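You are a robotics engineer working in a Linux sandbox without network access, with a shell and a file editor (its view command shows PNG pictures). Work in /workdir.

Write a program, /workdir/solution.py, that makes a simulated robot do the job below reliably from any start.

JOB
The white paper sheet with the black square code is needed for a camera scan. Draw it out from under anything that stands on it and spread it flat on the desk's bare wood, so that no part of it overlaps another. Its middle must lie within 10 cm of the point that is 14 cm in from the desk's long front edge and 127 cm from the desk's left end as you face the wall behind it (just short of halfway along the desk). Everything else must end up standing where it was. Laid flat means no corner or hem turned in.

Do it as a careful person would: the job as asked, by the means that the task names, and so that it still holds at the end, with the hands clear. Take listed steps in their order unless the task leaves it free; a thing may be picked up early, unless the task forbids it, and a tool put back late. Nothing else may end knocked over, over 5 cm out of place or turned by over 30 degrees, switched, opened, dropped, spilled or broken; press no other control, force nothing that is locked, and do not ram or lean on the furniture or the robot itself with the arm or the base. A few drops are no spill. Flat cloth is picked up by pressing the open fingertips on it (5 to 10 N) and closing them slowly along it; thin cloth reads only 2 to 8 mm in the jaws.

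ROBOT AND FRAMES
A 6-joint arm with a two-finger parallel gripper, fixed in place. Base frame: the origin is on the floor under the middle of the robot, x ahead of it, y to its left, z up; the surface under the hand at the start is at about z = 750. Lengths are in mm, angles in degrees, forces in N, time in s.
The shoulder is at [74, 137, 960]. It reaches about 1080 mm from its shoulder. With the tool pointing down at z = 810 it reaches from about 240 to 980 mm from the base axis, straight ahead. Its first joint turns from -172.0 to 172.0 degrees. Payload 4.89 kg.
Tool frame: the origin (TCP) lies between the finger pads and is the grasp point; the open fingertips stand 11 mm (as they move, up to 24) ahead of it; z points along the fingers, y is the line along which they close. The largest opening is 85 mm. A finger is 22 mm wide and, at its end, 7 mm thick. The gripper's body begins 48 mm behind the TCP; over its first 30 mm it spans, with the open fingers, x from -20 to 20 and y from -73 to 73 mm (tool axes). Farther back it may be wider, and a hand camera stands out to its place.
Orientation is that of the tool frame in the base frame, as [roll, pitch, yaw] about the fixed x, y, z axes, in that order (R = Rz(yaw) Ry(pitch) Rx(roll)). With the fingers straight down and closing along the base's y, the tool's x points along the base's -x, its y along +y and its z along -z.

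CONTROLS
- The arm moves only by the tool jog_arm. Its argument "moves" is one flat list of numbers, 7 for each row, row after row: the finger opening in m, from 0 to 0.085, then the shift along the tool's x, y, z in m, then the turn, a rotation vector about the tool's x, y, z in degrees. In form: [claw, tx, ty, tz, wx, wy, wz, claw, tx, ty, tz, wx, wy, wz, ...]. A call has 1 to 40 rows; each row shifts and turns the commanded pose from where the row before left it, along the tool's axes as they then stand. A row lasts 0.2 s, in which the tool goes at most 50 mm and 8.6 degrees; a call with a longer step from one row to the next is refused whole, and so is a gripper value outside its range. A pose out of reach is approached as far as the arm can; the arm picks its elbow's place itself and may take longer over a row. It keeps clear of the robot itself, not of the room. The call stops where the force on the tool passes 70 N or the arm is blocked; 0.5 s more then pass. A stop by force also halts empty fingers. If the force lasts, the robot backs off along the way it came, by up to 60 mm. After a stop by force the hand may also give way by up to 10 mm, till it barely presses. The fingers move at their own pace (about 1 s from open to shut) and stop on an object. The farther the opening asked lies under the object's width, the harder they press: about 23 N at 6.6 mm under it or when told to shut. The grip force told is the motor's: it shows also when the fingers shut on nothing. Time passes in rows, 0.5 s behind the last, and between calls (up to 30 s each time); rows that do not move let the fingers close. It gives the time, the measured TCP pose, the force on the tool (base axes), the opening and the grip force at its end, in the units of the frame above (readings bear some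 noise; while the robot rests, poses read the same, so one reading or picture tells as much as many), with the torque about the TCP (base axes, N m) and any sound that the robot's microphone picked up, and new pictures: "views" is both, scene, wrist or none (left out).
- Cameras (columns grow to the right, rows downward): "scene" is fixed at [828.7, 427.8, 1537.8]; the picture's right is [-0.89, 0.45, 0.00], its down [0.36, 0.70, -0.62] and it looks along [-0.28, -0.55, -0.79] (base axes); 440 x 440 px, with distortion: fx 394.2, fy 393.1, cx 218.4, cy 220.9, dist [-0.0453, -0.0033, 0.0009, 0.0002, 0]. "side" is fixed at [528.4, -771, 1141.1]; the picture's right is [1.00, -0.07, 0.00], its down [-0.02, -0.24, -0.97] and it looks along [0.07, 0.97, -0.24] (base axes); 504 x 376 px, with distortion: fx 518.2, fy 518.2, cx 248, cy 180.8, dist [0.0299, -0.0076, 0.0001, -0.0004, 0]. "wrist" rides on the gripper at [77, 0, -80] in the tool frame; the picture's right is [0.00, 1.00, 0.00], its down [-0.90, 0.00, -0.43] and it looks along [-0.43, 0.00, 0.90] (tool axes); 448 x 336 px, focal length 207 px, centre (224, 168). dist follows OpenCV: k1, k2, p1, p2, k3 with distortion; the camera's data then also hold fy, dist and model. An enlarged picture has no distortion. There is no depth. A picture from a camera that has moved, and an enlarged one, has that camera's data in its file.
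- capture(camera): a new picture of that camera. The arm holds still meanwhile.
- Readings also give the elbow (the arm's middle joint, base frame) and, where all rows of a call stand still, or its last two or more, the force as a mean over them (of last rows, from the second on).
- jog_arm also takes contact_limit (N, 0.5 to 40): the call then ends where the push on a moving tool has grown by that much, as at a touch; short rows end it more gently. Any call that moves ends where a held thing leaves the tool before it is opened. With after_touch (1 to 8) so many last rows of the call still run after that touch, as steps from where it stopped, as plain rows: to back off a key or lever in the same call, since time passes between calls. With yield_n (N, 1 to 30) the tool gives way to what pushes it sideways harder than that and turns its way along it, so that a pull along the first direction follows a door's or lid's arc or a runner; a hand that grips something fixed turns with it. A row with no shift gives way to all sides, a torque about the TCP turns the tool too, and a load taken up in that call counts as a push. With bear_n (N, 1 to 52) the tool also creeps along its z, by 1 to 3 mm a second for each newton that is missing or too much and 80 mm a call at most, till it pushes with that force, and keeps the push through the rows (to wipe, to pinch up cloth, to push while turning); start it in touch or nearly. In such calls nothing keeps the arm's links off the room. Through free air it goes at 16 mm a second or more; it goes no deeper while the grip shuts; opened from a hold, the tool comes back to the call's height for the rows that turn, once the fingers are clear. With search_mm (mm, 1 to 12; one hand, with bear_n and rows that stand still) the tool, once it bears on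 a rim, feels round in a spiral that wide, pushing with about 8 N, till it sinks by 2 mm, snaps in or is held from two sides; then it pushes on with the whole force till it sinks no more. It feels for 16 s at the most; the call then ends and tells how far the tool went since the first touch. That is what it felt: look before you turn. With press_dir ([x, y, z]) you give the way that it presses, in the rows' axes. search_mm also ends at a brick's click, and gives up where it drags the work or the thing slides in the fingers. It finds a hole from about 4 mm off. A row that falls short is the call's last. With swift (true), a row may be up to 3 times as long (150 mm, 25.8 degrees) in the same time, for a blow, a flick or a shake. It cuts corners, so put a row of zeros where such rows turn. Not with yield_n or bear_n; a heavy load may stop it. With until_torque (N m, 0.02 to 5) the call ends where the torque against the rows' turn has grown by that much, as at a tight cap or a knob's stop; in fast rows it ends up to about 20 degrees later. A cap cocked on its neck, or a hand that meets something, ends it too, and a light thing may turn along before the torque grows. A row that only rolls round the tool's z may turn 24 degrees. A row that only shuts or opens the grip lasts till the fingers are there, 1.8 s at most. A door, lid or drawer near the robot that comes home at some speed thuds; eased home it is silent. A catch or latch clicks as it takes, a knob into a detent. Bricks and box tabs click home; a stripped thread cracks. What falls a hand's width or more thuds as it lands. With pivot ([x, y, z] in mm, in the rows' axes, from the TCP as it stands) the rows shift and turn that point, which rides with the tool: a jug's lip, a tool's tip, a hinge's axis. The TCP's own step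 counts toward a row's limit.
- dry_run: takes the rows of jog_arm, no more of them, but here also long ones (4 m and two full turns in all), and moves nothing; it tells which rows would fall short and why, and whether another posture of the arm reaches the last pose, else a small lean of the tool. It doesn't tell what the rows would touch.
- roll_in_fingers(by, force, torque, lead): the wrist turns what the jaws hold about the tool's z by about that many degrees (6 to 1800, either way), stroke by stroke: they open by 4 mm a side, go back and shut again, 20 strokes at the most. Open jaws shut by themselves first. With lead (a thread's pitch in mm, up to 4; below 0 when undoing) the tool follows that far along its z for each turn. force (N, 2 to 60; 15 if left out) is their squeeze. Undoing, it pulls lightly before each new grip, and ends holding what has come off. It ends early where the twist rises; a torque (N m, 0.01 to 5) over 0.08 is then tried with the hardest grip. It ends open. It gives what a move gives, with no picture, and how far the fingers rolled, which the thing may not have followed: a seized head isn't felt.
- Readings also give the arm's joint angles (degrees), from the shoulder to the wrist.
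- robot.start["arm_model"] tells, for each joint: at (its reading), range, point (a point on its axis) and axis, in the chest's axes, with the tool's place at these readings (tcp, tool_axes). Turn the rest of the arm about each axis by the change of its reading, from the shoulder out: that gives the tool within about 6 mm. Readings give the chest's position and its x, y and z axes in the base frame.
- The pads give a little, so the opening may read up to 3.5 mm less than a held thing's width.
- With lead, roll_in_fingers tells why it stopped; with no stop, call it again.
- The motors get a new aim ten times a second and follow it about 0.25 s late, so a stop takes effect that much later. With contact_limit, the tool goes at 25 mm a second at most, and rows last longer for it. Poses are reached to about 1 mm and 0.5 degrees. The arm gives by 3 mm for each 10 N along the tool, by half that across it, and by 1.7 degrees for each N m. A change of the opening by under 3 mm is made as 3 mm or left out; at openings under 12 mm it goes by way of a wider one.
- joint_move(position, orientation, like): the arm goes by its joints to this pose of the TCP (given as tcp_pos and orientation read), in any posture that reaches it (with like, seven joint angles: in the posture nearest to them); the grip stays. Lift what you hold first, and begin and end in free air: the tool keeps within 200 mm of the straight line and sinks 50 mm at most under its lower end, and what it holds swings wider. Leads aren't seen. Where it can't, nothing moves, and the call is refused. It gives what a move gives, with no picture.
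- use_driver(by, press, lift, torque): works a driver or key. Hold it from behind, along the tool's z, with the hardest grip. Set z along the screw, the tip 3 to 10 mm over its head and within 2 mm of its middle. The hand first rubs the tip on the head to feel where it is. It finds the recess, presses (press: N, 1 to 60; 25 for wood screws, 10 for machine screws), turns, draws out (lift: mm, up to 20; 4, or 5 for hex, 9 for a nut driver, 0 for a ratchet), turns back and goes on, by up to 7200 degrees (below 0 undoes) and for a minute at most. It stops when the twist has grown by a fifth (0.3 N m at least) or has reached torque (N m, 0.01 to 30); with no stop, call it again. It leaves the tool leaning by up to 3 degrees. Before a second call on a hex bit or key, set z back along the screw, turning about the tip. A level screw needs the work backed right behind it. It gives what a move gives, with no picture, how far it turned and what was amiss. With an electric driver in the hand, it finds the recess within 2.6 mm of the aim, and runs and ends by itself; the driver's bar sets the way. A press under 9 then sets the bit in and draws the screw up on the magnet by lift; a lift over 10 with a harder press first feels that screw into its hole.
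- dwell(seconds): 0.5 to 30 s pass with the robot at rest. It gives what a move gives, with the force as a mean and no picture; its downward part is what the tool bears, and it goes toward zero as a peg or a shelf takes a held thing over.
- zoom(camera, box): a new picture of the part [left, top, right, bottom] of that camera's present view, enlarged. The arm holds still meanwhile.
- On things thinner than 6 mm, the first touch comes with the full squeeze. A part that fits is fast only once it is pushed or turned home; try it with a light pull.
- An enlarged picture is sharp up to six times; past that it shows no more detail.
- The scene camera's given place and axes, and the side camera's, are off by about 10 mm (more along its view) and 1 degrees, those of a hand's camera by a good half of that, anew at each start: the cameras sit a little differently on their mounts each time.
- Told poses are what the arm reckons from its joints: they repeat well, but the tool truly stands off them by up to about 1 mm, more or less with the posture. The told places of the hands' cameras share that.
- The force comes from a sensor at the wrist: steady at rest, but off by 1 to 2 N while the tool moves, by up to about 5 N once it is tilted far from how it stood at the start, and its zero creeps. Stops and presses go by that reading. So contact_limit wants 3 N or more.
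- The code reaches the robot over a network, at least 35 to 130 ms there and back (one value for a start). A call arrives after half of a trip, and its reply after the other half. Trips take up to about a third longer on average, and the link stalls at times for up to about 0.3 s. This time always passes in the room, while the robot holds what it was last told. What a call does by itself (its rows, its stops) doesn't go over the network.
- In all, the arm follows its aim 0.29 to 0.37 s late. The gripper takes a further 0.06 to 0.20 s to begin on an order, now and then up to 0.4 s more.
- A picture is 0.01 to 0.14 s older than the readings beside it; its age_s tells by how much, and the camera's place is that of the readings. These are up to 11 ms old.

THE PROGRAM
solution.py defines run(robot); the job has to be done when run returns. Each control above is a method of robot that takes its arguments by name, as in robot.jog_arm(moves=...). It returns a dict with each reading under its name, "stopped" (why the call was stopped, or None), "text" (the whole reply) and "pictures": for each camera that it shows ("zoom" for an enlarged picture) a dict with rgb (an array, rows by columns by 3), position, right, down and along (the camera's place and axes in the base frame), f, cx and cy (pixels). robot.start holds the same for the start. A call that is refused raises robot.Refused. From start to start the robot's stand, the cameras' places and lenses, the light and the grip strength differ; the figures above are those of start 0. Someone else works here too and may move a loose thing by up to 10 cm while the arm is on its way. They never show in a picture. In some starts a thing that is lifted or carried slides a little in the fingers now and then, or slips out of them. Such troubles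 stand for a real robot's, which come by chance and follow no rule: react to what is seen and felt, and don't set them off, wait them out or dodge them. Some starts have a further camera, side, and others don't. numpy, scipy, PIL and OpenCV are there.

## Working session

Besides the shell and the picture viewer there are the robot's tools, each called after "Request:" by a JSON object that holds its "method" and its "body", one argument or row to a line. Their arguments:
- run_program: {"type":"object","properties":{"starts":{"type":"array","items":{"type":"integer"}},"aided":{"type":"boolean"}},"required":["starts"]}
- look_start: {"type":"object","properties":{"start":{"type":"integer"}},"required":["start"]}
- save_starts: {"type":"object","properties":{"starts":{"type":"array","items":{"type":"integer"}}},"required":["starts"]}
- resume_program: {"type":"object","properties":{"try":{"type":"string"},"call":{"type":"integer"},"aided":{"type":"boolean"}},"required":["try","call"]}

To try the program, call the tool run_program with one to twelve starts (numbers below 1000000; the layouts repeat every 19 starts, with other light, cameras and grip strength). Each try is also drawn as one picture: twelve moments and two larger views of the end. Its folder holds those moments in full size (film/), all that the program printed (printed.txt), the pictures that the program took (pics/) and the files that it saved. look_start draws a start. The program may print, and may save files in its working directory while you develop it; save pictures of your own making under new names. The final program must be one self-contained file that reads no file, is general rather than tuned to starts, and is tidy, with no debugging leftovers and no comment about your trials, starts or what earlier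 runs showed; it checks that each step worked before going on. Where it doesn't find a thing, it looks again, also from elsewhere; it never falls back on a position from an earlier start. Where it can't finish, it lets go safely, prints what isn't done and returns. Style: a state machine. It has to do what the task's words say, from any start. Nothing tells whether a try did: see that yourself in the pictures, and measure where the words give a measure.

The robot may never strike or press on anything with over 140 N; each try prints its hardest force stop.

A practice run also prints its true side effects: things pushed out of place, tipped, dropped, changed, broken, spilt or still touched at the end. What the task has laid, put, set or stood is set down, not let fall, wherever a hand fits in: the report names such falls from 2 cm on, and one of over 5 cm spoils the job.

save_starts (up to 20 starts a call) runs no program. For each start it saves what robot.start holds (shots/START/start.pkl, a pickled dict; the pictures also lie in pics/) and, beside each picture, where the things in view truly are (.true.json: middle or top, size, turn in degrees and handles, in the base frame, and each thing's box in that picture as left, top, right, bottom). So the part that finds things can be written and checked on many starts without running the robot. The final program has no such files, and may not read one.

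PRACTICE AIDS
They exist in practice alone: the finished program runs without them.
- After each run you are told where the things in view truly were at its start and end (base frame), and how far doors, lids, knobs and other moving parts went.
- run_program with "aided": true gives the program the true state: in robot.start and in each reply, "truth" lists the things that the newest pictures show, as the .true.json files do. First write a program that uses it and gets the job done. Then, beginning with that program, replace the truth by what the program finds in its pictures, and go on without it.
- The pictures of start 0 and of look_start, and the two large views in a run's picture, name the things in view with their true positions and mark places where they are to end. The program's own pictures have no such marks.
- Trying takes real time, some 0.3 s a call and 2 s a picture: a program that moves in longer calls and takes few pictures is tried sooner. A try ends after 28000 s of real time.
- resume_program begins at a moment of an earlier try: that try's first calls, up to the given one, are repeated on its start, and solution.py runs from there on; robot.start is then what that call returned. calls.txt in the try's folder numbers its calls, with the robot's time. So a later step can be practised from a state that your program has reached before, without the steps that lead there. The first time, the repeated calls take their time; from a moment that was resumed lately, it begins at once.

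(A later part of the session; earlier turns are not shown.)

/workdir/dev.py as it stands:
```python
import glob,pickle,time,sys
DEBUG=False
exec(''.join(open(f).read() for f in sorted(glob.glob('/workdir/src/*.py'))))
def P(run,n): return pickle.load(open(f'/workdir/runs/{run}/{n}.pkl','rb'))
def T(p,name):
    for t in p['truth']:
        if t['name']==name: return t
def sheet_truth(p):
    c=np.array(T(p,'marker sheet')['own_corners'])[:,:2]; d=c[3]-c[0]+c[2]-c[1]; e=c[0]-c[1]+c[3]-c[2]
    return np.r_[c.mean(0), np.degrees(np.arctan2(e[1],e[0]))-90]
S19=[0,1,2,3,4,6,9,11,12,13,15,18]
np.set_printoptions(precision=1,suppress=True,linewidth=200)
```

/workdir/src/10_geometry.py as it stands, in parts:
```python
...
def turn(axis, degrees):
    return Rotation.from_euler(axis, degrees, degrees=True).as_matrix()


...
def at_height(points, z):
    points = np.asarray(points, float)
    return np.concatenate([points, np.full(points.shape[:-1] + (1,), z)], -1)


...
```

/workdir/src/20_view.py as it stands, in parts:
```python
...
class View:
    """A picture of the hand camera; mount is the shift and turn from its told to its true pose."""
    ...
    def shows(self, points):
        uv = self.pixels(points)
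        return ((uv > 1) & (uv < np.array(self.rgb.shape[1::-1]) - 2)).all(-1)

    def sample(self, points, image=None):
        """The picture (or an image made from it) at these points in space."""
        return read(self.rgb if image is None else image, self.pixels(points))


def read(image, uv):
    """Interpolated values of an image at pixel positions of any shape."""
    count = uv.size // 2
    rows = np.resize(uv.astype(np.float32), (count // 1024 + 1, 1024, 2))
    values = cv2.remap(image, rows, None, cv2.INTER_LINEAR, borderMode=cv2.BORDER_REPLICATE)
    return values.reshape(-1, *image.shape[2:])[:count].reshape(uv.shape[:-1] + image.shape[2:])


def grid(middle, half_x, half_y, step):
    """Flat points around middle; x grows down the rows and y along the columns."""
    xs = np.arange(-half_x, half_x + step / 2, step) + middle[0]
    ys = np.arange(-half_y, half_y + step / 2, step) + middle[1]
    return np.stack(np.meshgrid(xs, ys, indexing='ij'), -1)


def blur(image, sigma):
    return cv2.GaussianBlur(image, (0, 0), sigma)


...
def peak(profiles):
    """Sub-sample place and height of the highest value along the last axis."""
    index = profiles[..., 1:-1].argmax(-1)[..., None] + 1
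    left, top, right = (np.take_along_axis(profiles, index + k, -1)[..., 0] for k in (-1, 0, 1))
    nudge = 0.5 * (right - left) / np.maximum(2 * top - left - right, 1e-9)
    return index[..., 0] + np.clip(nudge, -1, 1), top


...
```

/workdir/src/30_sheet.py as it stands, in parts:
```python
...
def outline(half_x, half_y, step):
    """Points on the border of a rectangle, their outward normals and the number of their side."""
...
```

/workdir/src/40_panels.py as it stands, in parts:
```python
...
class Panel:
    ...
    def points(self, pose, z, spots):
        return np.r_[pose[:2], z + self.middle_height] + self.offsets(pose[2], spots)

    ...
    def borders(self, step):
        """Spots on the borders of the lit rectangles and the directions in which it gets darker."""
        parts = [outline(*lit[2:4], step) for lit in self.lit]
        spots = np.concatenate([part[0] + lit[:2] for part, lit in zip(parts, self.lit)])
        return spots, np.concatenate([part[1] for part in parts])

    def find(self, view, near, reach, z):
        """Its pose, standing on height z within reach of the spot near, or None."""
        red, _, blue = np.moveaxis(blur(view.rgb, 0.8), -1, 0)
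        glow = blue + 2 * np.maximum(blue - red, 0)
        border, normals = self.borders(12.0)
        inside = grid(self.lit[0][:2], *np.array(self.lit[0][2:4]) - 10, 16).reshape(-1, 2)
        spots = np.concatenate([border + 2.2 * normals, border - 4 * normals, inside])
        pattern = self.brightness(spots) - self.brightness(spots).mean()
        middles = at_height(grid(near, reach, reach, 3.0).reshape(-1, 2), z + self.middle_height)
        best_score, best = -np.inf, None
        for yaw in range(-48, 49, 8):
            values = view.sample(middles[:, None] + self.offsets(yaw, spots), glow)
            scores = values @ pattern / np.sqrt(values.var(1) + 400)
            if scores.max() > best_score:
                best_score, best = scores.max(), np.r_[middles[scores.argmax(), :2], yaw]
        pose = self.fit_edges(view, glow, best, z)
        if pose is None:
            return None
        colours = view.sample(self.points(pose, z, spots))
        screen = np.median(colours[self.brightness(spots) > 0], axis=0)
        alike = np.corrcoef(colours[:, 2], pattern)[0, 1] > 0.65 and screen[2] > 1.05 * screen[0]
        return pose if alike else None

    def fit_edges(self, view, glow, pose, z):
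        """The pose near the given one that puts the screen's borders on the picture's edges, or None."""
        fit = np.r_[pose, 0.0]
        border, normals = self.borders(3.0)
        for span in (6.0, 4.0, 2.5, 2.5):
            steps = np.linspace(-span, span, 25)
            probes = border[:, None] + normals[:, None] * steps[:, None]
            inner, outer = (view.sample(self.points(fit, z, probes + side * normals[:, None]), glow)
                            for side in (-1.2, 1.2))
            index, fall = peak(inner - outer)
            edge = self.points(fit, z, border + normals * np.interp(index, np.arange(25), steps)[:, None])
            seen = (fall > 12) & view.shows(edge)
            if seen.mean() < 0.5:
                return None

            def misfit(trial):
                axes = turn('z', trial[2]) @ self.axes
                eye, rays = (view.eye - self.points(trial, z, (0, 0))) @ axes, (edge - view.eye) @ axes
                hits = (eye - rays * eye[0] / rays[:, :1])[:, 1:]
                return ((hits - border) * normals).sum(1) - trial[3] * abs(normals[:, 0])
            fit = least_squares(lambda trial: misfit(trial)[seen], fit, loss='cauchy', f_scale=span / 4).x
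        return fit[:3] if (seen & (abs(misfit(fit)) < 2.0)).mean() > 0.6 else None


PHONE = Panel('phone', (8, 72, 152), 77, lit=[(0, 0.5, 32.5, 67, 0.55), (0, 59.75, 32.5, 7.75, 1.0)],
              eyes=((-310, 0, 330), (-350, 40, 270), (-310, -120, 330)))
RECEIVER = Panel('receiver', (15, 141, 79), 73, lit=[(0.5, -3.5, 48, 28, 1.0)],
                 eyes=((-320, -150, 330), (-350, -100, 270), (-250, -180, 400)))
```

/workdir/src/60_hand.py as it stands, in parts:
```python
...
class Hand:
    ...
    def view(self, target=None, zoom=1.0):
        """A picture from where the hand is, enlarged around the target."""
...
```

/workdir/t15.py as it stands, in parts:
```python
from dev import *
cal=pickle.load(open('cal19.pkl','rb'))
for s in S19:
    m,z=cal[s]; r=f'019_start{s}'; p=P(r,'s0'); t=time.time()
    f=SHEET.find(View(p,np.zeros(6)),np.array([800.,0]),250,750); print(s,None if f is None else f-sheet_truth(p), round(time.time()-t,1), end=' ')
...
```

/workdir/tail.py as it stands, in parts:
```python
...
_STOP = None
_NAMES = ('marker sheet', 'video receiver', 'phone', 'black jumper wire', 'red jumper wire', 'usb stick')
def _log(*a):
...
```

Request:
{"method": "run_program", "body": {
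  "starts": [1],
  "aided": true
}}

```text
start 1: the program ran to its end; ended at 270 s after 157 calls; force stops 0; side effects: phone was pushed out of place; picture: runs/022_start1/film.png
truly, at the start (base frame, mm): marker sheet middle [917.0, -37.0, 753.0], its own corners [[877.0, 140.0, 753.0], [763.0, -134.0, 753.0], [957.0, -215.0, 753.0], [1071.0, 60.0, 754.0]], 100% lying open; desk front strip top [600.0, -420.0, 750.0], turned -90.0 degrees
truly, at the end (base frame, mm): marker sheet middle [917.0, -37.0, 753.0], its own corners [[877.0, 140.0, 753.0], [763.0, -134.0, 753.0], [957.0, -215.0, 753.0], [1071.0, 60.0, 754.0]], 100% lying open; desk front strip top [600.0, -420.0, 750.0], turned -90.0 degrees; phone middle [705.0, -296.0, 825.0], turned -93.0 degrees; lock nut middle [857.0, -206.0, 877.0], turned -90.0 degrees; aisle side propeller middle [851.0, -190.0, 870.0], turned -90.0 degrees; phone stand middle [740.0, -298.0, 781.0], turned to 44.0 degrees (shut 0.0, open 44.0); aisle side small motor middle [857.0, -206.0, 857.0], turned to 0.0 degrees (shut 0.0, open 360.0); cream flight battery middle [984.0, -190.0, 881.0], turned -90.0 degrees; battery strap middle [1009.0, -233.0, 901.0], turned to -0.0 degrees (shut 0.0, open 150.0); lock nut middle [959.0, -382.0, 877.0], turned -90.0 degrees; outer propeller middle [948.0, -393.0, 870.0], turned -90.0 degrees; receiver power button middle [940.0, 10.0, 825.0], slid to -0.0 (shut 0.0, open 1.0); outer small motor middle [959.0, -382.0, 857.0], turned to -0.0 degrees (shut 0.0, open 360.0); inner whip aerial middle [962.0, 31.0, 875.0], turned to -0.1 degrees (shut 0.0, open 75.0); receiver channel button middle [927.0, 10.0, 784.0], slid to -0.0 (shut 0.0, open 1.0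); receiver record button middle [923.0, 10.0, 771.0], slid to -0.0 (shut 0.0, open 1.0)
truly, parts that move: aisle side small motor turns from 0 (shut) to 360 (open) degrees: 0 at the start, 0 to 0 on the way, 0 at the end; battery strap turns from 0 (shut) to 150 (open) degrees: -0 at the start, -0 to -0 on the way, -0 at the end; receiver power button slides from 0 (shut) to 1 (open) mm: -0 at the start, -0 to -0 on the way, -0 at the end; outer small motor turns from 0 (shut) to 360 (open) degrees: -0 at the start, -0 to -0 on the way, -0 at the end; phone stand turns from 0 (shut) to 44 (open) degrees: 44 at the start, 43.9 to 44 on the way, 44 at the end; inner whip aerial turns from 0 (shut) to 75 (open) degrees: -0 at the start, -0.1 to -0 on the way, -0.1 at the end; receiver channel button slides from 0 (shut) to 1 (open) mm: -0 at the start, -0 to -0 on the way, -0 at the end; receiver search button slides from 0 (shut) to 1 (open) mm: -0 at the start, -0 to -0 on the way, -0 at the end
Setback in setting the phone aside: the hand was stopped near [ 700. -296.  820.].
Setback in setting the phone aside: the phone is not where it was seen.
Setback in setting the phone aside: the phone is not where it was seen.
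Setback in setting the phone aside: the phone is not where it was seen.
Setback in setting the phone aside: the phone is not where it was seen.
Setback in setting the phone aside: the phone is not where it was seen.
Setback in putting the phone back: the phone is not where it was seen.
Setback in putting the phone back: the phone is not where it was seen.
Setback in putting the phone back: the phone is not where it was seen.
Setback in putting the phone back: the phone is not where it was seen.
Setback in putting the phone back: the phone is not where it was seen.
Setback in putting the phone back: it found no way there; nothing moved.
Not done: setting the phone aside (the phone is not where it was seen).
Not done: drawing the sheet out (it needs setting the phone aside).
Not done: finding the wires on the sheet (it needs drawing the sheet out).
Not done: putting the wires back (it needs finding the wires on the sheet).
Not done: laying the sheet flat in its place (it needs drawing the sheet out).
Not done: putting the phone back (it found no way there; nothing moved).
```

```bash
cd /workdir; cut -c1-230 runs/022_start1/log.txt | head -72
```

```text
=== call 0 FIND_SHEET
  1 2.3 jog [470.0, -49.3, 1099.9] [-179.9, 12.0, -180.0] F [-0.1, -0.3, 0.3] op 85.2    
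  2 capture sheet(917,-37,-22.6 top754 open1.0)
    -> CALIBRATE {'sheet': [928.2, -43.7, -22.0]}
=== call 2 CALIBRATE
  3 3.9 jog [491.0, -187.3, 1048.8] [179.9, 0.1, -179.8] F [-0.1, 0.4, -0.2] op 85.2    
  4 7.5 joi [631.6, -186.6, 1000.7] [-179.6, -60.0, -0.4] F [-1.2, -1.3, 3.3] op 85.2    
  5 zoom sheet(917,-37,-22.6 top754 open1.0) phone(930,-76,828 y-3 t77)
  6 8.4 jog [630.6, -186.5, 999.5] [179.4, -60.0, 0.5] F [-1.3, -1.4, 3.3] op 85.2    
  7 12.0 joi [491.7, -187.0, 1050.1] [179.8, 0.1, 179.9] F [-0.1, 0.0, -0.5] op 85.2    
  8 14.1 jog [721.4, -69.4, 1020.6] [-180.0, 13.7, -171.5] F [-0.4, -0.4, 0.6] op 85.2    
  9 zoom sheet(917,-37,-22.6 top754 open1.0) phone(930,-76,828 y-3 t77) video(938,72,793 y1 t73)
 10 16.6 jog [743.7, -197.7, 998.3] [-154.7, 13.6, -97.8] F [-0.5, -1.2, 1.5] op 85.2    
 11 zoom sheet(917,-37,-22.6 top754 open1.0) phone(930,-76,828 y-3 t77)
 12 20.3 jog [694.1, -68.7, 952.3] [146.1, 12.4, 139.3] F [-0.4, -2.3, 2.5] op 85.2    
 13 zoom sheet(917,-37,-22.6 top754 open1.0) phone(930,-76,828 y-3 t77) video(938,72,793 y1 t73)
 14 22.9 jog [807.0, -83.3, 1067.1] [179.7, -1.9, -156.3] F [0.0, 0.4, -0.5] op 85.2    
 15 zoom sheet(917,-37,-22.6 top754 open1.0) phone(930,-76,828 y-3 t77)
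    -> MEASURE_DESK {'sheet': [928.2, -43.7, -22.0]}
=== call 15 MEASURE_DESK
 16 26.9 jog [477.7, -153.7, 1102.5] [-179.7, 12.2, 179.7] F [0.1, 0.1, 0.7] op 85.2    
 17 capture sheet(917,-37,-22.6 top754 open1.0)
 18 30.0 jog [490.3, 106.3, 1291.3] [179.7, 39.3, -95.2] F [-0.1, -3.7, 0.8] op 85.2    
 19 zoom sheet(917,-37,-22.6 top754 open1.0)
    -> NOTE_PLACES {'sheet': [928.2, -43.7, -22.0]}
=== call 19 NOTE_PLACES
 20 32.8 jog [724.9, -71.1, 1029.0] [179.7, 16.9, -171.9] F [-0.2, -0.4, 1.1] op 85.2    
 21 zoom sheet(917,-37,-22.6 top754 open1.0) phone(930,-76,828 y-3 t77)
 22 33.9 jog [705.6, -38.2, 1030.0] [179.7, 17.7, 179.7] F [0.1, -0.3, 0.7] op 85.2    
 23 zoom sheet(917,-37,-22.6 top754 open1.0) phone(930,-76,828 y-3 t77) video(938,72,793 y1 t73)
 24 36.3 jog [690.1, -146.3, 1038.1] [-179.9, 21.3, -154.6] F [-0.1, -1.1, 1.0] op 85.2    
 25 zoom sheet(917,-37,-22.6 top754 open1.0) phone(930,-76,828 y-3 t77)
    -> PARK_PHONE {'sheet': [917.7, -37.3, -22.5], 'phone': [928.5, -75.3, -3.3], 'receiver': [938.1, 71.1, 0.8]}
    mount [ 2.5 -3.4 -1.6  0.4  0.4  0.6] z 752.8422651502542 yaw 0.278191863996625 mat [780.5 -93.7   1.8] goal [ 615.4 -129.4    0.3] park [ 701.6 -373.9  752.8]
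=== call 25 PARK_PHONE
 26 38.6 jog [481.4, -183.1, 1052.4] [179.9, 0.3, -179.9] F [-0.2, 0.0, -0.2] op 85.2    
 27 42.2 joi [621.8, -182.4, 1002.8] [-179.8, -60.1, -0.3] F [-0.8, -1.0, 3.1] op 85.2    
 28 44.3 jog [734.2, -64.0, 878.9] [-179.3, -77.9, -3.6] F [-1.7, -1.4, 3.4] op 85.2    
 29 zoom sheet(917,-37,-22.6 top754 open1.0) phone(930,-76,828 y-3 t77) video(938,72,793 y1 t73)
 30 46.3 jog [814.2, -69.6, 831.1] [178.4, -78.0, -1.3] F [-1.9, -1.7, 3.5] op 85.2    
 31 zoom sheet(917,-37,-22.6 top754 open1.0) phone(930,-76,828 y-3 t77) video(938,72,793 y1 t73) black(1006,-23,754)
 32 52.3 jog [927.4, -76.0, 809.7] [-179.3, -77.9, -4.1] F [-2.1, -1.5, 3.5] op 85.2 {'contact_limit': 6.0}   sheet(917,-37,-22.6 top754 open1.0) phone(930,-76,828 y-3 t77) black(1006,-23,754) red j(1017,-26,754) video(938,72,793 
 33 53.8 jog [927.3, -75.9, 810.0] [-179.3, -77.9, -4.1] F [-2.4, -1.6, 4.1] op 71.9    
 34 54.9 jog [927.8, -75.1, 819.7] [178.5, -78.0, -1.0] F [-1.7, -2.1, 3.8] op 71.9 {'contact_limit': 6.0}   sheet(917,-37,-22.6 top754 open1.0) phone(930,-75,828 y-2 t77) black(1006,-23,754) red j(1017,-26,754) video(938,72,793 y
 35 56.3 jog [924.4, -55.5, 820.0] [179.8, -77.9, -3.3] F [-1.7, -1.9, 3.3] op 71.9 {'contact_limit': 6.0}   sheet(917,-37,-22.6 top754 open1.0) phone(927,-56,828 y-3 t77) black(1006,-23,754) red j(1017,-26,754) video(938,72,793 y
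 36 65.0 jog [727.6, -57.0, 820.2] [-179.9, -77.9, -3.2] F [-1.5, -1.7, 1.7] op 71.9 {'contact_limit': 6.0}   sheet(917,-37,-22.6 top754 open1.0) phone(734,-58,828 y-3 t77) video(938,72,793 y1 t73) usb s(844,195,758 y86 t90)
 37 66.3 jog [713.3, -56.8, 819.7] [-179.9, -77.9, -3.1] F [-1.6, -1.7, 1.6] op 71.9 {'contact_limit': 6.0}   sheet(917,-37,-22.6 top754 open1.0) phone(720,-57,828 y-3 t77) video(938,72,793 y1 t73) usb s(844,195,758 y86 t90)
 38 75.0 jog [702.4, -257.0, 819.1] [-179.9, -77.9, -3.2] F [-1.5, -1.5, 2.0] op 71.9 {'contact_limit': 6.0}   sheet(917,-37,-22.6 top754 open1.0) phone(709,-257,827 y-3 t77)
 39 77.5 jog [700.0, -295.8, 819.7] [179.5, -78.0, -2.7] F [-1.5, -2.7, 3.2] op 71.9 {'contact_limit': 6.0} stopped in row 10: the force on the tool changed by as much as was ask  sheet(917,-37,-22.6 top754 open1.0) phone(705,-296
 40 78.5 jog [700.0, -295.8, 819.7] [179.6, -78.0, -2.7] F [-1.7, -1.9, 3.8] op 71.9 {'contact_limit': 3.0} stopped in row 2: the force on the tool changed by as much as was aske  sheet(917,-37,-22.6 top754 open1.0) phone(705,-296
 41 79.8 jog [701.0, -295.8, 819.7] [179.6, -78.0, -2.8] F [-1.7, -1.6, 3.6] op 85.2    
 42 81.9 jog [603.5, -290.6, 840.8] [179.4, -78.0, -2.6] F [-1.6, -1.4, 3.3] op 85.2    
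 43 83.3 jog [509.8, -285.7, 878.5] [-178.1, -78.2, -4.9] F [-1.4, -2.0, 3.7] op 85.2    
    -> PARK_PHONE {'sheet': [917.7, -37.3, -22.5], 'phone': [704.0, -296.0, -3.2], 'receiver': [938.1, 71.1, 0.8]}
=== call 43 PARK_PHONE
 44 85.0 jog [621.3, -182.2, 1002.4] [179.6, -59.9, 0.2] F [-1.0, -1.5, 3.2] op 85.2    
 45 88.6 joi [481.6, -182.8, 1053.2] [179.9, -0.1, 179.9] F [0.1, -0.3, -0.4] op 85.2    
 46 89.9 jog [491.9, -297.5, 1030.8] [179.9, 17.7, -179.6] F [-0.1, 0.0, 0.9] op 85.2    
 47 zoom sheet(917,-37,-22.6 top754 open1.0) phone(705,-296,825 y-3 t77)
 48 91.7 jog [481.2, -181.6, 1052.0] [-179.5, 0.1, 180.0] F [0.3, 0.2, 0.0] op 85.2    
 49 95.3 joi [621.3, -183.1, 1003.2] [-179.6, -59.8, -0.4] F [-1.0, -1.7, 3.6] op 85.2    
 50 97.4 jog [505.7, -286.5, 878.9] [178.2, -78.2, -0.9] F [-1.7, -1.7, 3.5] op 85.2    
 51 zoom sheet(917,-37,-22.6 top754 open1.0) phone(705,-296,825 y-3 t77)
 52 99.2 jog [580.1, -290.0, 831.6] [-179.6, -78.2, -3.3] F [-1.9, -1.8, 3.6] op 85.2    
 53 zoom sheet(917,-37,-22.6 top754 open1.0) phone(705,-296,825 y-3 t77)
 54 101.2 jog [498.1, -284.4, 879.5] [-179.9, -78.0, -3.2] F [-1.4, -1.5, 3.4] op 85.2    
    -> PARK_PHONE {'sheet': [917.7, -37.3, -22.5], 'phone': [691.6, -295.1, -2.9], 'receiver': [938.1, 71.1, 0.8]}
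=== call 54 PARK_PHONE
 55 103.1 jog [621.5, -182.2, 1001.7] [179.9, -59.6, 0.0] F [-1.2, -1.3, 2.9] op 85.2    
 56 106.7 joi [481.6, -182.8, 1052.6] [179.9, 0.1, -180.0] F [0.3, 0.5, -0.1] op 85.2    
 57 108.0 jog [479.6, -296.4, 1030.8] [-179.9, 17.4, -179.8] F [0.2, -0.5, 1.1] op 85.2    
 58 zoom sheet(917,-37,-22.6 top754 open1.0) phone(705,-296,825 y-3 t77)
```

```bash
cd /workdir && cut -c1-200 runs/022_start1/log.txt | tail -12; grep -n "phone" runs/009_start0/printed.txt | grep -v stand | cut -c1-120; grep -n "^go\|^grip" runs/009_start0/printed.txt | cut -c1-150; grep -i "slid\|slip" runs/022_start1/calls.txt runs/022_start1/printed.txt | head; ls runs/022_start1 | head -30;  ls runs/022_start1/pics | head -40
```

```text
150 262.0 joi [621.3, -182.7, 1002.6] [179.9, -60.1, 0.1] F [-0.3, -1.1, 3.1] op 85.2    
151 264.1 jog [504.5, -285.6, 879.0] [-179.5, -77.8, -3.3] F [-1.3, -1.6, 3.8] op 85.2    
152 zoom sheet(917,-37,-22.6 top754 open1.0) phone(705,-296,825 y-3 t77)
153 265.9 jog [579.7, -290.0, 832.1] [179.4, -78.4, -2.6] F [-1.8, -1.4, 3.4] op 85.2    
154 zoom sheet(917,-37,-22.6 top754 open1.0) phone(705,-296,825 y-3 t77)
155 267.9 jog [497.0, -285.4, 879.6] [178.6, -77.7, -1.5] F [-1.0, -2.0, 3.2] op 85.2    
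    -> RETURN_PHONE {'sheet': [917.7, -37.3, -22.5], 'phone': [690.9, -295.0, -2.8], 'receiver': [939.4, 71.7, 0.9]}
=== call 155 RETURN_PHONE
156 269.7 jog [621.3, -183.2, 1003.2] [-179.4, -59.9, -0.2] F [-0.8, -1.4, 2.5] op 85.2    
    -> RETURN_PHONE {'sheet': [917.7, -37.3, -22.5], 'phone': [690.9, -295.0, -2.8], 'receiver': [939.4, 71.7, 0.9]}
=== call 156 RETURN_PHONE
    -> END {'sheet': [917.7, -37.3, -22.5], 'phone': [690.9, -295.0, -2.8], 'receiver': [939.4, 71.7, 0.9]}
11:   T phone {'centre': [930.0, 24.0, 828.0], 'yaw': -93.0, 'tilt': 77}
17:   T phone {'centre': [931.0, 24.0, 834.0], 'yaw': -93.0, 'tilt': 77}
22:   T phone {'centre': [931.0, 44.0, 833.0], 'yaw': -93.0, 'tilt': 77}
27:   T phone {'centre': [721.0, 45.0, 832.0], 'yaw': -93.0, 'tilt': 77}
32:   T phone {'centre': [703.0, -250.0, 833.0], 'yaw': -93.0, 'tilt': 77}
37:   T phone {'centre': [704.0, -250.0, 825.0], 'yaw': -93.0, 'tilt': 77}
41:   T phone {'centre': [704.0, -250.0, 825.0], 'yaw': -93.0, 'tilt': 77}
45:   T phone {'centre': [704.0, -250.0, 825.0], 'yaw': -93.0, 'tilt': 77}
1:go 1.9 [479.4, -79.9, 1049.2] [179.8, 0.1, 179.8] F [0.2, -0.1, 0.0] M [0.0, 0.05, 0.0] op 85.1 0.0
4:go 7.6 [700.2, 30.6, 880.2] [-179.6, -72.0, -3.6] F [6.9, 2.0, 2.8] M [-0.14, 0.72, -0.36] op 85.1 0.1
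5:go 9.3 [818.4, 29.7, 832.9] [-179.7, -77.8, -3.2] F [7.3, 3.1, 2.9] M [-0.15, 0.66, -0.53] op 85.1 0.1
7:go 11.0 [887.0, 26.1, 818.0] [-179.6, -77.8, -3.3] F [7.2, 3.5, 2.1] M [-0.16, 0.57, -0.56] op 85.1 0.0
8:go 13.5 [925.5, 24.3, 810.5] [-179.6, -77.8, -3.3] F [7.4, 2.6, 3.1] M [-0.14, 0.69, -0.46] op 85.1 0.0
9:grip 15.0 [925.4, 24.3, 810.4] [-179.7, -77.8, -3.2] F [7.1, 2.5, 2.9] M [-0.14, 0.68, -0.47] op 72.2 23.1
14:go 16.2 [926.1, 24.1, 815.8] [-179.6, -77.8, -3.3] F [7.8, 2.9, 0.2] M [-0.16, 0.57, -0.52] op 72.2 22.7
15:grip 17.5 [926.2, 24.1, 815.9] [-179.6, -77.8, -3.3] F [7.9, 2.8, 0.1] M [-0.16, 0.55, -0.5] op 72.2 22.9
20:go 19.3 [926.0, 44.8, 815.6] [-179.6, -77.8, -3.2] F [7.6, 2.5, 0.7] M [-0.14, 0.62, -0.44] op 72.2 22.9
25:go 23.2 [716.0, 45.3, 814.7] [-179.6, -77.8, -3.2] F [8.4, 3.7, 0.6] M [-0.16, 0.64, -0.61] op 72.2 22.6
30:go 27.1 [698.9, -250.1, 814.6] [-179.6, -77.8, -3.2] F [8.1, 3.3, 0.7] M [-0.17, 0.62, -0.56] op 72.2 22.1
35:go 28.8 [699.1, -249.8, 807.3] [-179.6, -77.9, -3.3] F [8.2, 3.3, 3.3] M [-0.17, 0.67, -0.48] op 72.2 22.7
39:grip 30.2 [699.1, -249.8, 807.3] [-179.6, -77.9, -3.3] F [8.3, 3.4, 2.9] M [-0.17, 0.72, -0.56] op 85.1 0.0
43:go 31.8 [621.0, -245.6, 824.0] [-179.6, -77.8, -3.3] F [8.3, 3.3, 2.6] M [-0.15, 0.66, -0.54] op 85.1 0.1
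48:go 34.1 [618.7, -79.0, 999.6] [179.5, -60.3, 0.2] F [5.7, 2.0, 2.1] M [-0.19, 0.68, -0.29] op 85.1 0.1
51:go 40.6 [799.7, 61.2, 999.4] [-179.7, 4.7, -179.9] F [0.1, -0.1, 0.3] M [0.01, 0.0, 0.0] op 85.1 0.0
calls.txt
film
film.png
j000.pkl
j002.pkl
j015.pkl
j019.pkl
j025.pkl
j043.pkl
j054.pkl
j065.pkl
j076.pkl
j087.pkl
j098.pkl
j102.pkl
j111.pkl
j122.pkl
j133.pkl
j144.pkl
j155.pkl
j156.pkl
log.txt
pics
printed.txt
solution.py
v002.pkl
v005.pkl
v009.pkl
v011.pkl
v013.pkl
000_scene.json
000_scene.png
000_side.json
000_side.png
000_wrist.json
000_wrist.png
002_wrist.json
002_wrist.png
006_zoom.json
006_zoom.png
011_zoom.json
011_zoom.png
013_zoom.json
013_zoom.png
016_zoom.json
016_zoom.png
018_zoom.json
018_zoom.png
021_wrist.json
021_wrist.png
023_zoom.json
023_zoom.png
026_zoom.json
026_zoom.png
028_zoom.json
028_zoom.png
030_zoom.json
030_zoom.png
036_zoom.json
036_zoom.png
038_zoom.json
038_zoom.png
039_wrist.json
039_wrist.png
042_wrist.json
042_wrist.png
043_wrist.json
043_wrist.png
044_wrist.json
044_wrist.png
```

View /workdir/runs/022_start1/film.png

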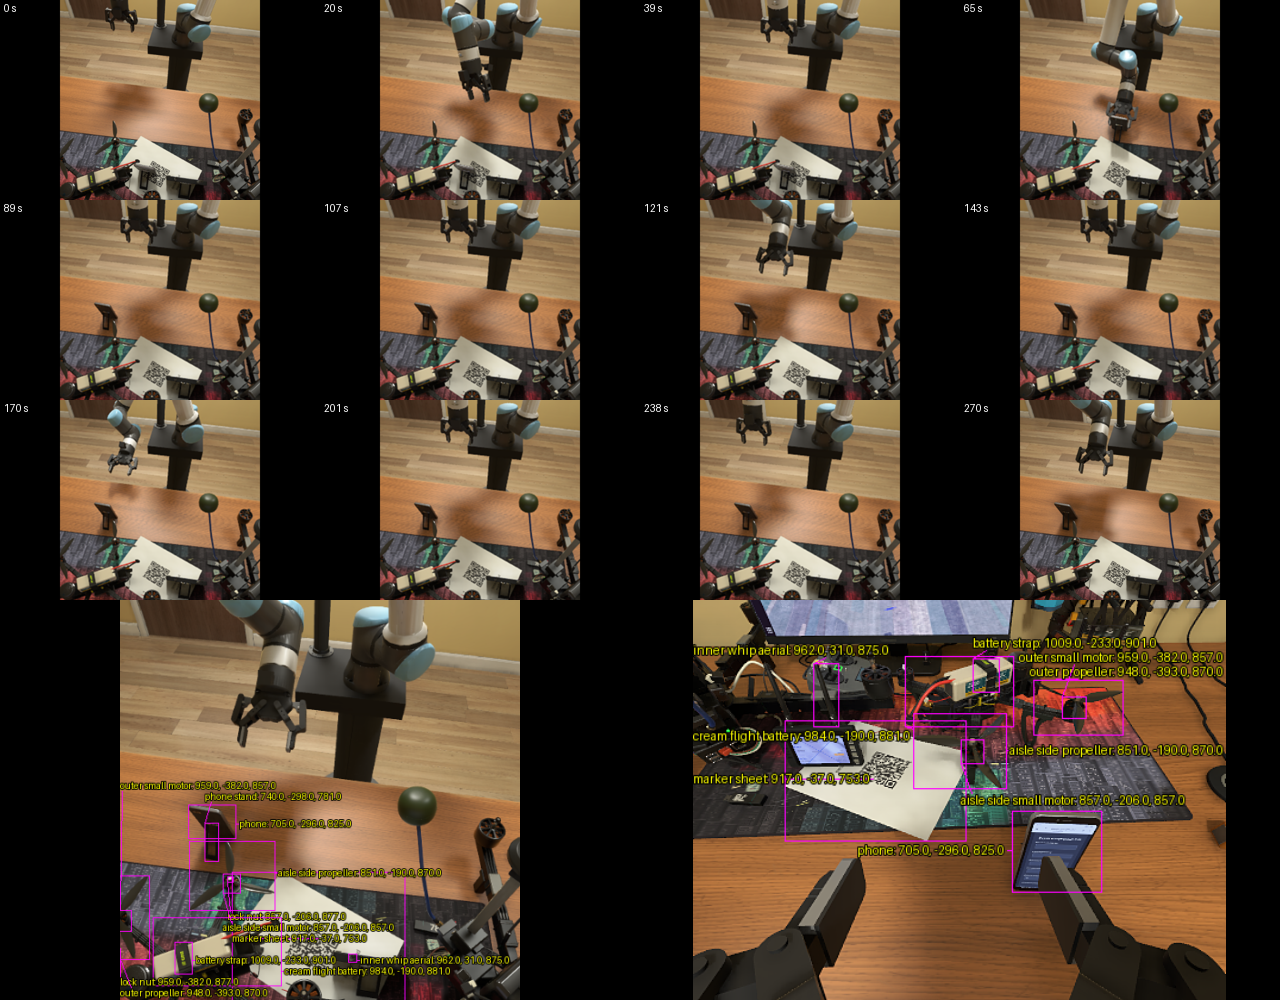

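```bash
cd /workdir && cat > t16.py <<'E'
from dev import *
j=P('022_start1','j025'); m=j['mount']
for n in ('v047','v051','v053'):
    v=View(P('022_start1',n),m)
    print(n,[PHONE.find(v,np.array([700,-296.]),110,z) for z in (752.8,751,750,749)])
cal=pickle.load(open('cal19.pkl','rb'))
for s in S19:
    m,z=cal[s]; r=f'019_start{s}'; o=[]
    for n in ('c0','f1','f2'):
      for dz in (0,3):
        p=P(r,n); t=np.array(T(P(r,'c0'),'phone')['centre'][:2]); q=PHONE.find(View(p,m),t+[5,-5],30,z+dz)
        o.append('   None   |' if q is None else '%4.0f%3.0f%3.0f|'%(*(q[:2]-t),q[2]))
    print('%2d'%s,*o)
E
python t16.py
python - <<'E'
s=open('/workdir/src/40_panels.py').read()
s=s.replace("""        pose = self.fit_edges(view, glow, best, z)
        if pose is None:
            return None
""","""        fit = self.fit_edges(view, glow, best, z)
        if fit is None:
            return None
        pose, z = fit[:3], fit[3]
""")
a=s.index("    def fit_edges"); b=s.index("PHONE = Panel")
s=s[:a]+'''    def fit_edges(self, view, glow, pose, z):
        """The pose and ground height that put the screen's borders on the picture's edges, or None."""
        fit = np.r_[pose, z, 0.0]
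        border, normals = self.borders(3.0)
        for span in (6.0, 4.0, 2.5, 2.5):
            steps = np.linspace(-span, span, 25)
            probes = border[:, None] + normals[:, None] * steps[:, None]
            inner, outer = (view.sample(self.points(fit, fit[3], probes + side * normals[:, None]), glow)
                            for side in (-1.2, 1.2))
            index, fall = peak(inner - outer)
            edge = self.points(fit, fit[3], border + normals * np.interp(index, np.arange(25), steps)[:, None])
            seen = (fall > 12) & view.shows(edge)
            if seen.mean() < 0.5:
                return None

            def misfit(trial):
                axes = turn('z', trial[2]) @ self.axes
                eye, rays = (view.eye - self.points(trial, trial[3], (0, 0))) @ axes, (edge - view.eye) @ axes
                hits = (eye - rays * eye[0] / rays[:, :1])[:, 1:]
                return ((hits - border) * normals).sum(1) - trial[4] * abs(normals[:, 0])
            fit = least_squares(lambda trial: np.r_[misfit(trial)[seen], [(trial[3] - z) * WZ] * 4],
                                fit, loss='cauchy', f_scale=span / 4).x
        return fit[:4] if (seen & (abs(misfit(fit)) < 2.0)).mean() > 0.6 else None


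WZ = 0.25
'''+s[b:]
open('/workdir/src/40_panels.py','w').write(s)
E
python t16.py
```

```text
v047 [array([ 699.1, -296.6,   -2.9]), array([ 702.1, -296.6,   -2.8]), array([ 703.8, -296.6,   -2.9]), array([ 705.5, -296.6,   -2.9])]
v051 [array([ 691.8, -295.1,   -2.9]), array([ 697.7, -295.4,   -3.1]), array([ 701.3, -295.5,   -2.9]), array([ 704.3, -295.7,   -2.9])]
v053 [None, array([ 705.5, -295.5,   -2.9]), array([ 706.5, -295.5,   -2.9]), array([ 707.4, -295.5,   -3. ])]
 0    0 -0 -3|   -5 -0 -3|    1 -0 -3|   -9  0 -3|    0 -0 -3|   -3 -0 -3|
 1   -1 -0 -3|   -6 -0 -3|   -2  1 -3|  -13  1 -3|    1  1 -3|   -2  1 -3|
 2    0 -1 -3|   -5 -1 -3|   -1 -1 -3|  -12 -1 -3|    2 -1 -3|    None   |
 3   -2 -2 -3|   -6 -2 -3|   -3 -1 -3|  -17 -1 -3|    2 -1 -3|    None   |
 4   -3 -0 -3|   -8 -0 -3|   -4  0 -4|  -15  1 -4|   -5 -0 -4|   -7 -0 -3|
 6   -2  0 -3|   -7  0 -3|   -1  0 -3|  -10  0 -3|   -0 -0 -3|   -3 -0 -2|
 9   -0 -1 -3|   -5 -1 -3|   -3 -0 -2|    None   |    4  0 -2|    None   |
11   -0 -1 -3|   -5 -1 -3|   -1 -1 -3|  -14 -0 -3|   -0 -1 -3|   -3 -0 -3|
12    1  1 -3|   -5  1 -3|    1  0 -2|   -9  1 -3|    0  0 -3|   -2  0 -3|
13   -0  0 -3|   -5  0 -3|   -1  0 -3|  -10  0 -3|   -1 -0 -3|   -3  0 -3|
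15   -1 -1 -3|   -6 -1 -3|   -4 -2 -3|  -16 -1 -3|   -1 -2 -3|   -4 -1 -3|
18   -2  1 -3|   -7  1 -3|   -6  2 -4|    None   |   -0  1 -3|    None   |
v047 [array([ 709.9, -296.6,   -2.8]), array([ 709.9, -296.6,   -2.8]), array([ 709.9, -296.6,   -2.8]), array([ 710. , -296.6,   -2.8])]
v051 [array([ 709.6, -295.9,   -2.9]), array([ 709.6, -295.9,   -3. ]), array([ 709.6, -295.9,   -3. ]), array([ 709.6, -295.9,   -2.9])]
v053 [array([ 709.5, -295.6,   -3.1]), array([ 709.5, -295.6,   -3.1]), array([ 709.5, -295.6,   -3.1]), array([ 709.5, -295.6,   -3.1])]
 0    2 -0 -3|    2 -0 -3|    2 -0 -3|    2 -0 -3|    0 -0 -3|    0 -0 -3|
 1    4 -0 -3|    4 -0 -3|    4  0 -3|    4  0 -3|    2  1 -3|    2  1 -3|
 2    6 -1 -3|    6 -1 -3|    6 -1 -3|    6 -1 -3|    5 -1 -3|    5 -1 -3|
 3    5 -2 -3|    5 -2 -3|    5 -1 -3|    5 -1 -3|    4 -1 -3|    4 -1 -3|
 4   -1 -0 -3|   -1 -0 -3|   -1  0 -4|   -1  0 -4|   -3 -0 -4|   -3 -0 -3|
 6    2  0 -3|    2  0 -3|    2  0 -3|    2  0 -3|    2 -0 -2|    2 -0 -2|
 9    7 -1 -3|    6 -1 -3|    7 -0 -2|    7 -0 -2|    7  0 -2|    None   |
11    2 -1 -3|    2 -1 -3|    2 -1 -3|    2 -1 -3|    1 -1 -3|    1 -1 -3|
12    3  1 -3|    3  1 -3|    3  0 -3|    3  0 -2|    1  0 -3|    1  0 -3|
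13    1  0 -3|    1  0 -3|    1 -0 -3|    1 -0 -3|    1 -0 -3|    1 -0 -3|
15    2 -1 -3|    2 -1 -3|    3 -2 -3|    3 -2 -3|    1 -2 -3|    1 -2 -3|
18    3  1 -3|    3  1 -3|    3  2 -3|    3  2 -3|    2  1 -3|    2  1 -3|
```

```bash
cd /workdir && cat > src/40_panels.py <<'E'
# ------------------------------------------------------------------ the phone and the receiver

class Panel:
    """A device that leans back on its stand; its pose is that of its middle, yaw 0 facing the robot.

    size is (thickness, width, height). lit lists the rectangles of its face that shine, as (left, up,
    half width, half height, brightness), each drawn over the ones before; the first is the whole screen.
    A stance is (x, y, z, yaw, tilt) of its middle; play is how freely z and tilt may differ from standing.
    """

    zoom = 1.8

    def __init__(self, name, size, tilt, lit, play, eyes):
        self.name, self.size, self.tilt, self.lit, self.play, self.eyes = name, size, tilt, lit, play, eyes
        self.middle_height = abs(turn('y', 90 - tilt)[2]) @ size / 2

    @staticmethod
    def axes(stance):
        return turn('z', stance[3]) @ turn('y', 90 - stance[4])

    def points(self, stance, spots):
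        """Where spots (left, up) of its face are in space."""
        local = np.insert(np.asarray(spots, float), 0, -self.size[0] / 2, axis=-1)
        return stance[:3] + local @ self.axes(stance).T

    def brightness(self, spots):
        values = np.zeros(len(spots))
        for left, up, half_width, half_height, value in self.lit:
            values[(abs(spots - [left, up]) < [half_width, half_height]).all(1)] = value
        return values

    def borders(self, step):
        """Spots on the borders of the lit rectangles and the directions in which it gets darker."""
        parts = [outline(*lit[2:4], step) for lit in self.lit]
        spots = np.concatenate([part[0] + lit[:2] for part, lit in zip(parts, self.lit)])
        return spots, np.concatenate([part[1] for part in parts])

    def find(self, view, near, reach, z):
        """Its pose, standing on about height z within reach of the spot near, or None."""
        red, _, blue = np.moveaxis(blur(view.rgb, 0.8), -1, 0)
        glow = blue + 2 * np.maximum(blue - red, 0)
        border, normals = self.borders(12.0)
        inside = grid(self.lit[0][:2], *np.array(self.lit[0][2:4]) - 10, 16).reshape(-1, 2)
        spots = np.concatenate([border + 2.2 * normals, border - 4 * normals, inside])
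        pattern = self.brightness(spots) - self.brightness(spots).mean()
        middles = at_height(grid(near, reach, reach, 3.0).reshape(-1, 2), z + self.middle_height)
        best_score, best = -np.inf, None
        for yaw in range(-48, 49, 8):
            values = view.sample(middles[:, None] + self.points(np.r_[0, 0, 0, yaw, self.tilt], spots), glow)
            scores = values @ pattern / np.sqrt(values.var(1) + 400)
            if scores.max() > best_score:
                best_score, best = scores.max(), np.r_[middles[scores.argmax()], yaw, self.tilt]
        stance = self.fit_edges(view, glow, best)
        if stance is None or (abs(stance - best)[[2, 4]] > [12, 8]).any():
            return None
        colours = view.sample(self.points(stance, spots))
        screen = np.median(colours[self.brightness(spots) > 0], axis=0)
        alike = np.corrcoef(colours[:, 2], pattern)[0, 1] > 0.65 and screen[2] > 1.05 * screen[0]
        return stance[[0, 1, 3]] if alike else None

    def fit_edges(self, view, glow, start):
        """The stance near start that puts the screen's borders on the picture's edges, or None."""
        fit = np.r_[start, 0.0]
        border, normals = self.borders(3.0)
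        for span in (7.0, 5.0, 4.0, 2.5, 2.5):
            steps = np.linspace(-span, span, 25)
            probes = border[:, None] + normals[:, None] * steps[:, None]
            inner, outer = (view.sample(self.points(fit, probes + side * normals[:, None]), glow)
                            for side in (-1.2, 1.2))
            index, fall = peak(inner - outer)
            edge = self.points(fit, border + normals * np.interp(index, np.arange(25), steps)[:, None])
            seen = (fall > 12) & view.shows(edge)
            if seen.mean() < 0.5:
                return None

            def misfit(trial):
                axes = self.axes(trial)
                eye, rays = (view.eye - self.points(trial, (0, 0))) @ axes, (edge - view.eye) @ axes
                hits = (eye - rays * eye[0] / rays[:, :1])[:, 1:]
                return ((hits - border) * normals).sum(1) - trial[5] * abs(normals[:, 0])

            def costs(trial):
                return np.r_[np.arctan(misfit(trial)[seen] * 3 / span), (trial[:5] - start)[[2, 4]] / self.play]
            fit = least_squares(costs, fit).x
        if DEBUG: print('[%.1f %.1f %.1f %.2f]' % (*(fit[:5] - start)[[2, 4]], fit[5], (seen & (abs(misfit(fit)) < 2.0)).mean()), end='')
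        return fit[:5] if (seen & (abs(misfit(fit)) < 2.0)).mean() > 0.6 else None


PHONE = Panel('phone', (8, 72, 152), 77, lit=[(0, 0.5, 32.2, 66.3, 0.55), (0, 59.1, 32.2, 7.7, 1.0)], play=2.0,
              eyes=((-310, 0, 330), (-350, 40, 270), (-310, -120, 330)))
RECEIVER = Panel('receiver', (15, 141, 79), 73, lit=[(0.5, -3.5, 48, 28, 1.0)], play=0.1,
                 eyes=((-320, -150, 330), (-350, -100, 270), (-250, -180, 400)))


E
cat > t16.py <<'E'
from dev import *
import dev
j=P('022_start1','j025'); m=j['mount']
for n in ('v047','v051','v053'):
    v=View(P('022_start1',n),m)
    print(n,[PHONE.find(v,np.array([700,-296.]),110,z) for z in (752.8,750,747)])
cal=pickle.load(open('cal19.pkl','rb'))
for s in S19:
    m,z=cal[s]; r=f'019_start{s}'; o=[]
    for n,pan,nm in (('c0',PHONE,'phone'),('f1',PHONE,'phone'),('f2',PHONE,'phone'),('c0',RECEIVER,'video receiver')):
      for dz in (0,3,-3)[:3 if pan is PHONE else 1]:
        dev.DEBUG=dz==0
        p=P(r,n); t=np.array(T(P(r,'c0'),nm)['centre'][:2]); q=pan.find(View(p,m),t+[5,-5],30,z+dz)
        o.append('   None   |' if q is None else '%4.0f%3.0f%3.0f|'%(*(q[:2]-t),q[2]))
    print('\n%2d'%s,*o)
E
python t16.py
```

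```text
v047 [array([ 702.8, -296.6,   -2.9]), array([ 705. , -296.6,   -2.8]), array([ 707.3, -296.6,   -2.8])]
v051 [array([ 704.6, -295.7,   -2.9]), array([ 705.4, -295.7,   -2.9]), array([ 706. , -295.7,   -2.9])]
v053 [array([ 707.3, -295.5,   -3.1]), array([ 707.4, -295.5,   -3.1]), array([ 707.5, -295.5,   -3.1])]
[1.2 -0.2 0.1 0.97][1.3 0.2 0.1 0.97][1.3 0.5 0.2 0.98][-0.0 0.0 -0.2 1.00]
 0   -1 -0 -3|   -3 -0 -3|    1 -0 -3|   -2 -0 -3|   -2 -0 -3|   -1 -0 -3|   -2 -0 -3|   -2 -0 -2|   13 -2 -4|    0 -0  1|
[0.0 0.4 0.0 0.97][-0.2 0.5 0.0 0.97][-0.4 0.3 0.2 0.97][-0.0 0.0 -0.4 1.00]
 1   -0 -0 -3|   -2 -0 -3|    2 -0 -3|   -0  1 -3|   -1  1 -3|    1  1 -3|    0  1 -3|    0  1 -3|    0  1 -3|    0 -1  1|
[0.7 0.7 -0.2 0.97][-0.0 1.1 -0.1 0.97][-1.0 0.1 0.2 0.97][-0.0 0.0 -0.2 0.97]
 2    1 -1 -3|   -2 -1 -3|    3 -1 -3|    2 -1 -3|    1 -1 -3|    2 -1 -3|    3 -1 -3|    2 -1 -3|    3 -1 -3|    3 -2  1|
[-0.9 0.4 0.0 0.97][-1.9 -0.6 0.2 0.97][-1.2 -0.1 0.3 0.97][-0.0 0.1 -0.6 1.00]
 3    1 -2 -3|   -1 -2 -3|    3 -2 -3|    3 -1 -3|    3 -1 -3|    4 -1 -3|    2 -1 -3|    2 -1 -3|    2 -1 -3|    1 -3  1|
[0.4 -0.7 0.1 0.97][0.4 0.1 0.1 0.97][-0.1 -0.3 0.3 0.97][-0.0 0.0 -0.1 1.00]
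 4   -3 -0 -3|   -5 -0 -3|   -1 -0 -3|   -4  0 -4|   -5  0 -4|   -4  0 -4|   -5 -0 -3|   -5 -0 -3|   -4 -0 -3|   -2  1  1|
[1.7 0.6 -0.2 0.97][1.6 1.7 -0.4 0.97][-0.2 0.4 0.1 0.97][-0.0 0.0 -0.2 1.00]
 6   -3  0 -3|   -6  0 -3|   -1  0 -3|   -3  0 -3|   -5  0 -3|   -2  0 -3|   -1 -0 -2|   -1 -0 -2|   -0 -0 -2|   -1 -1  1|
[1.6 1.5 -0.6 0.98][0.4 3.0 -0.6 0.98][-2.0 0.9 0.0 0.97][-0.0 0.0 -0.4 1.00]
 9   -1 -1 -3|   -3 -1 -3|    2 -1 -3|   -1 -0 -3|   -2 -0 -3|    0 -0 -2|    4  0 -2|    4  0 -2|    4  0 -2|    2 -2  1|
[1.3 0.1 0.0 0.97][0.3 0.2 0.1 0.97][0.2 -0.0 0.2 0.98][-0.0 0.0 -0.2 1.00]
11   -2 -1 -3|   -4 -1 -3|    1 -1 -3|   -1 -1 -3|   -2 -1 -3|   -1 -1 -3|   -1 -1 -3|   -1 -1 -3|   -1 -1 -3|    0 -1  1|
[0.6 -0.3 0.2 0.97][0.7 0.1 0.2 0.97][0.3 -0.2 0.3 0.97][-0.0 0.0 -0.1 1.00]
12    0  1 -3|   -2  1 -3|    2  1 -3|   -0  1 -3|   -1  1 -3|    1  0 -3|   -0  0 -3|   -0  0 -3|   14 -0 -3|    1  1  1|
[2.5 0.4 -0.2 0.97][1.7 1.5 -0.3 0.97][0.5 0.5 0.1 0.97][0.0 -0.0 0.0 1.00]
13   -3  0 -3|   -6  0 -3|   -1  0 -3|   -4  0 -3|   -5  0 -3|   -3  0 -3|   -2  0 -3|   -2  0 -3|   -2  0 -3|    0  0  1|
[0.6 0.1 0.1 0.97][-0.6 0.2 0.3 0.97][-0.6 -0.0 0.3 0.98][-0.0 0.0 -0.2 1.00]
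15   -1 -1 -3|   -4 -1 -3|    1 -1 -3|   -0 -2 -3|   -1 -2 -4|    0 -2 -3|   -1 -2 -3|   -1 -2 -3|   -1 -2 -3|   -0 -2  1|
[1.5 0.8 -0.3 0.97][0.8 3.5 -0.5 0.98][-0.8 0.8 0.1 0.98][-0.0 0.0 -0.2 1.00]
18   -3  1 -3|   -5  1 -3|   -0  1 -3|   -5  2 -3|   -6  2 -3|   -4  2 -3|   -0  1 -3|   -0  1 -3|   -0  1 -3|   -0  1  1|
```

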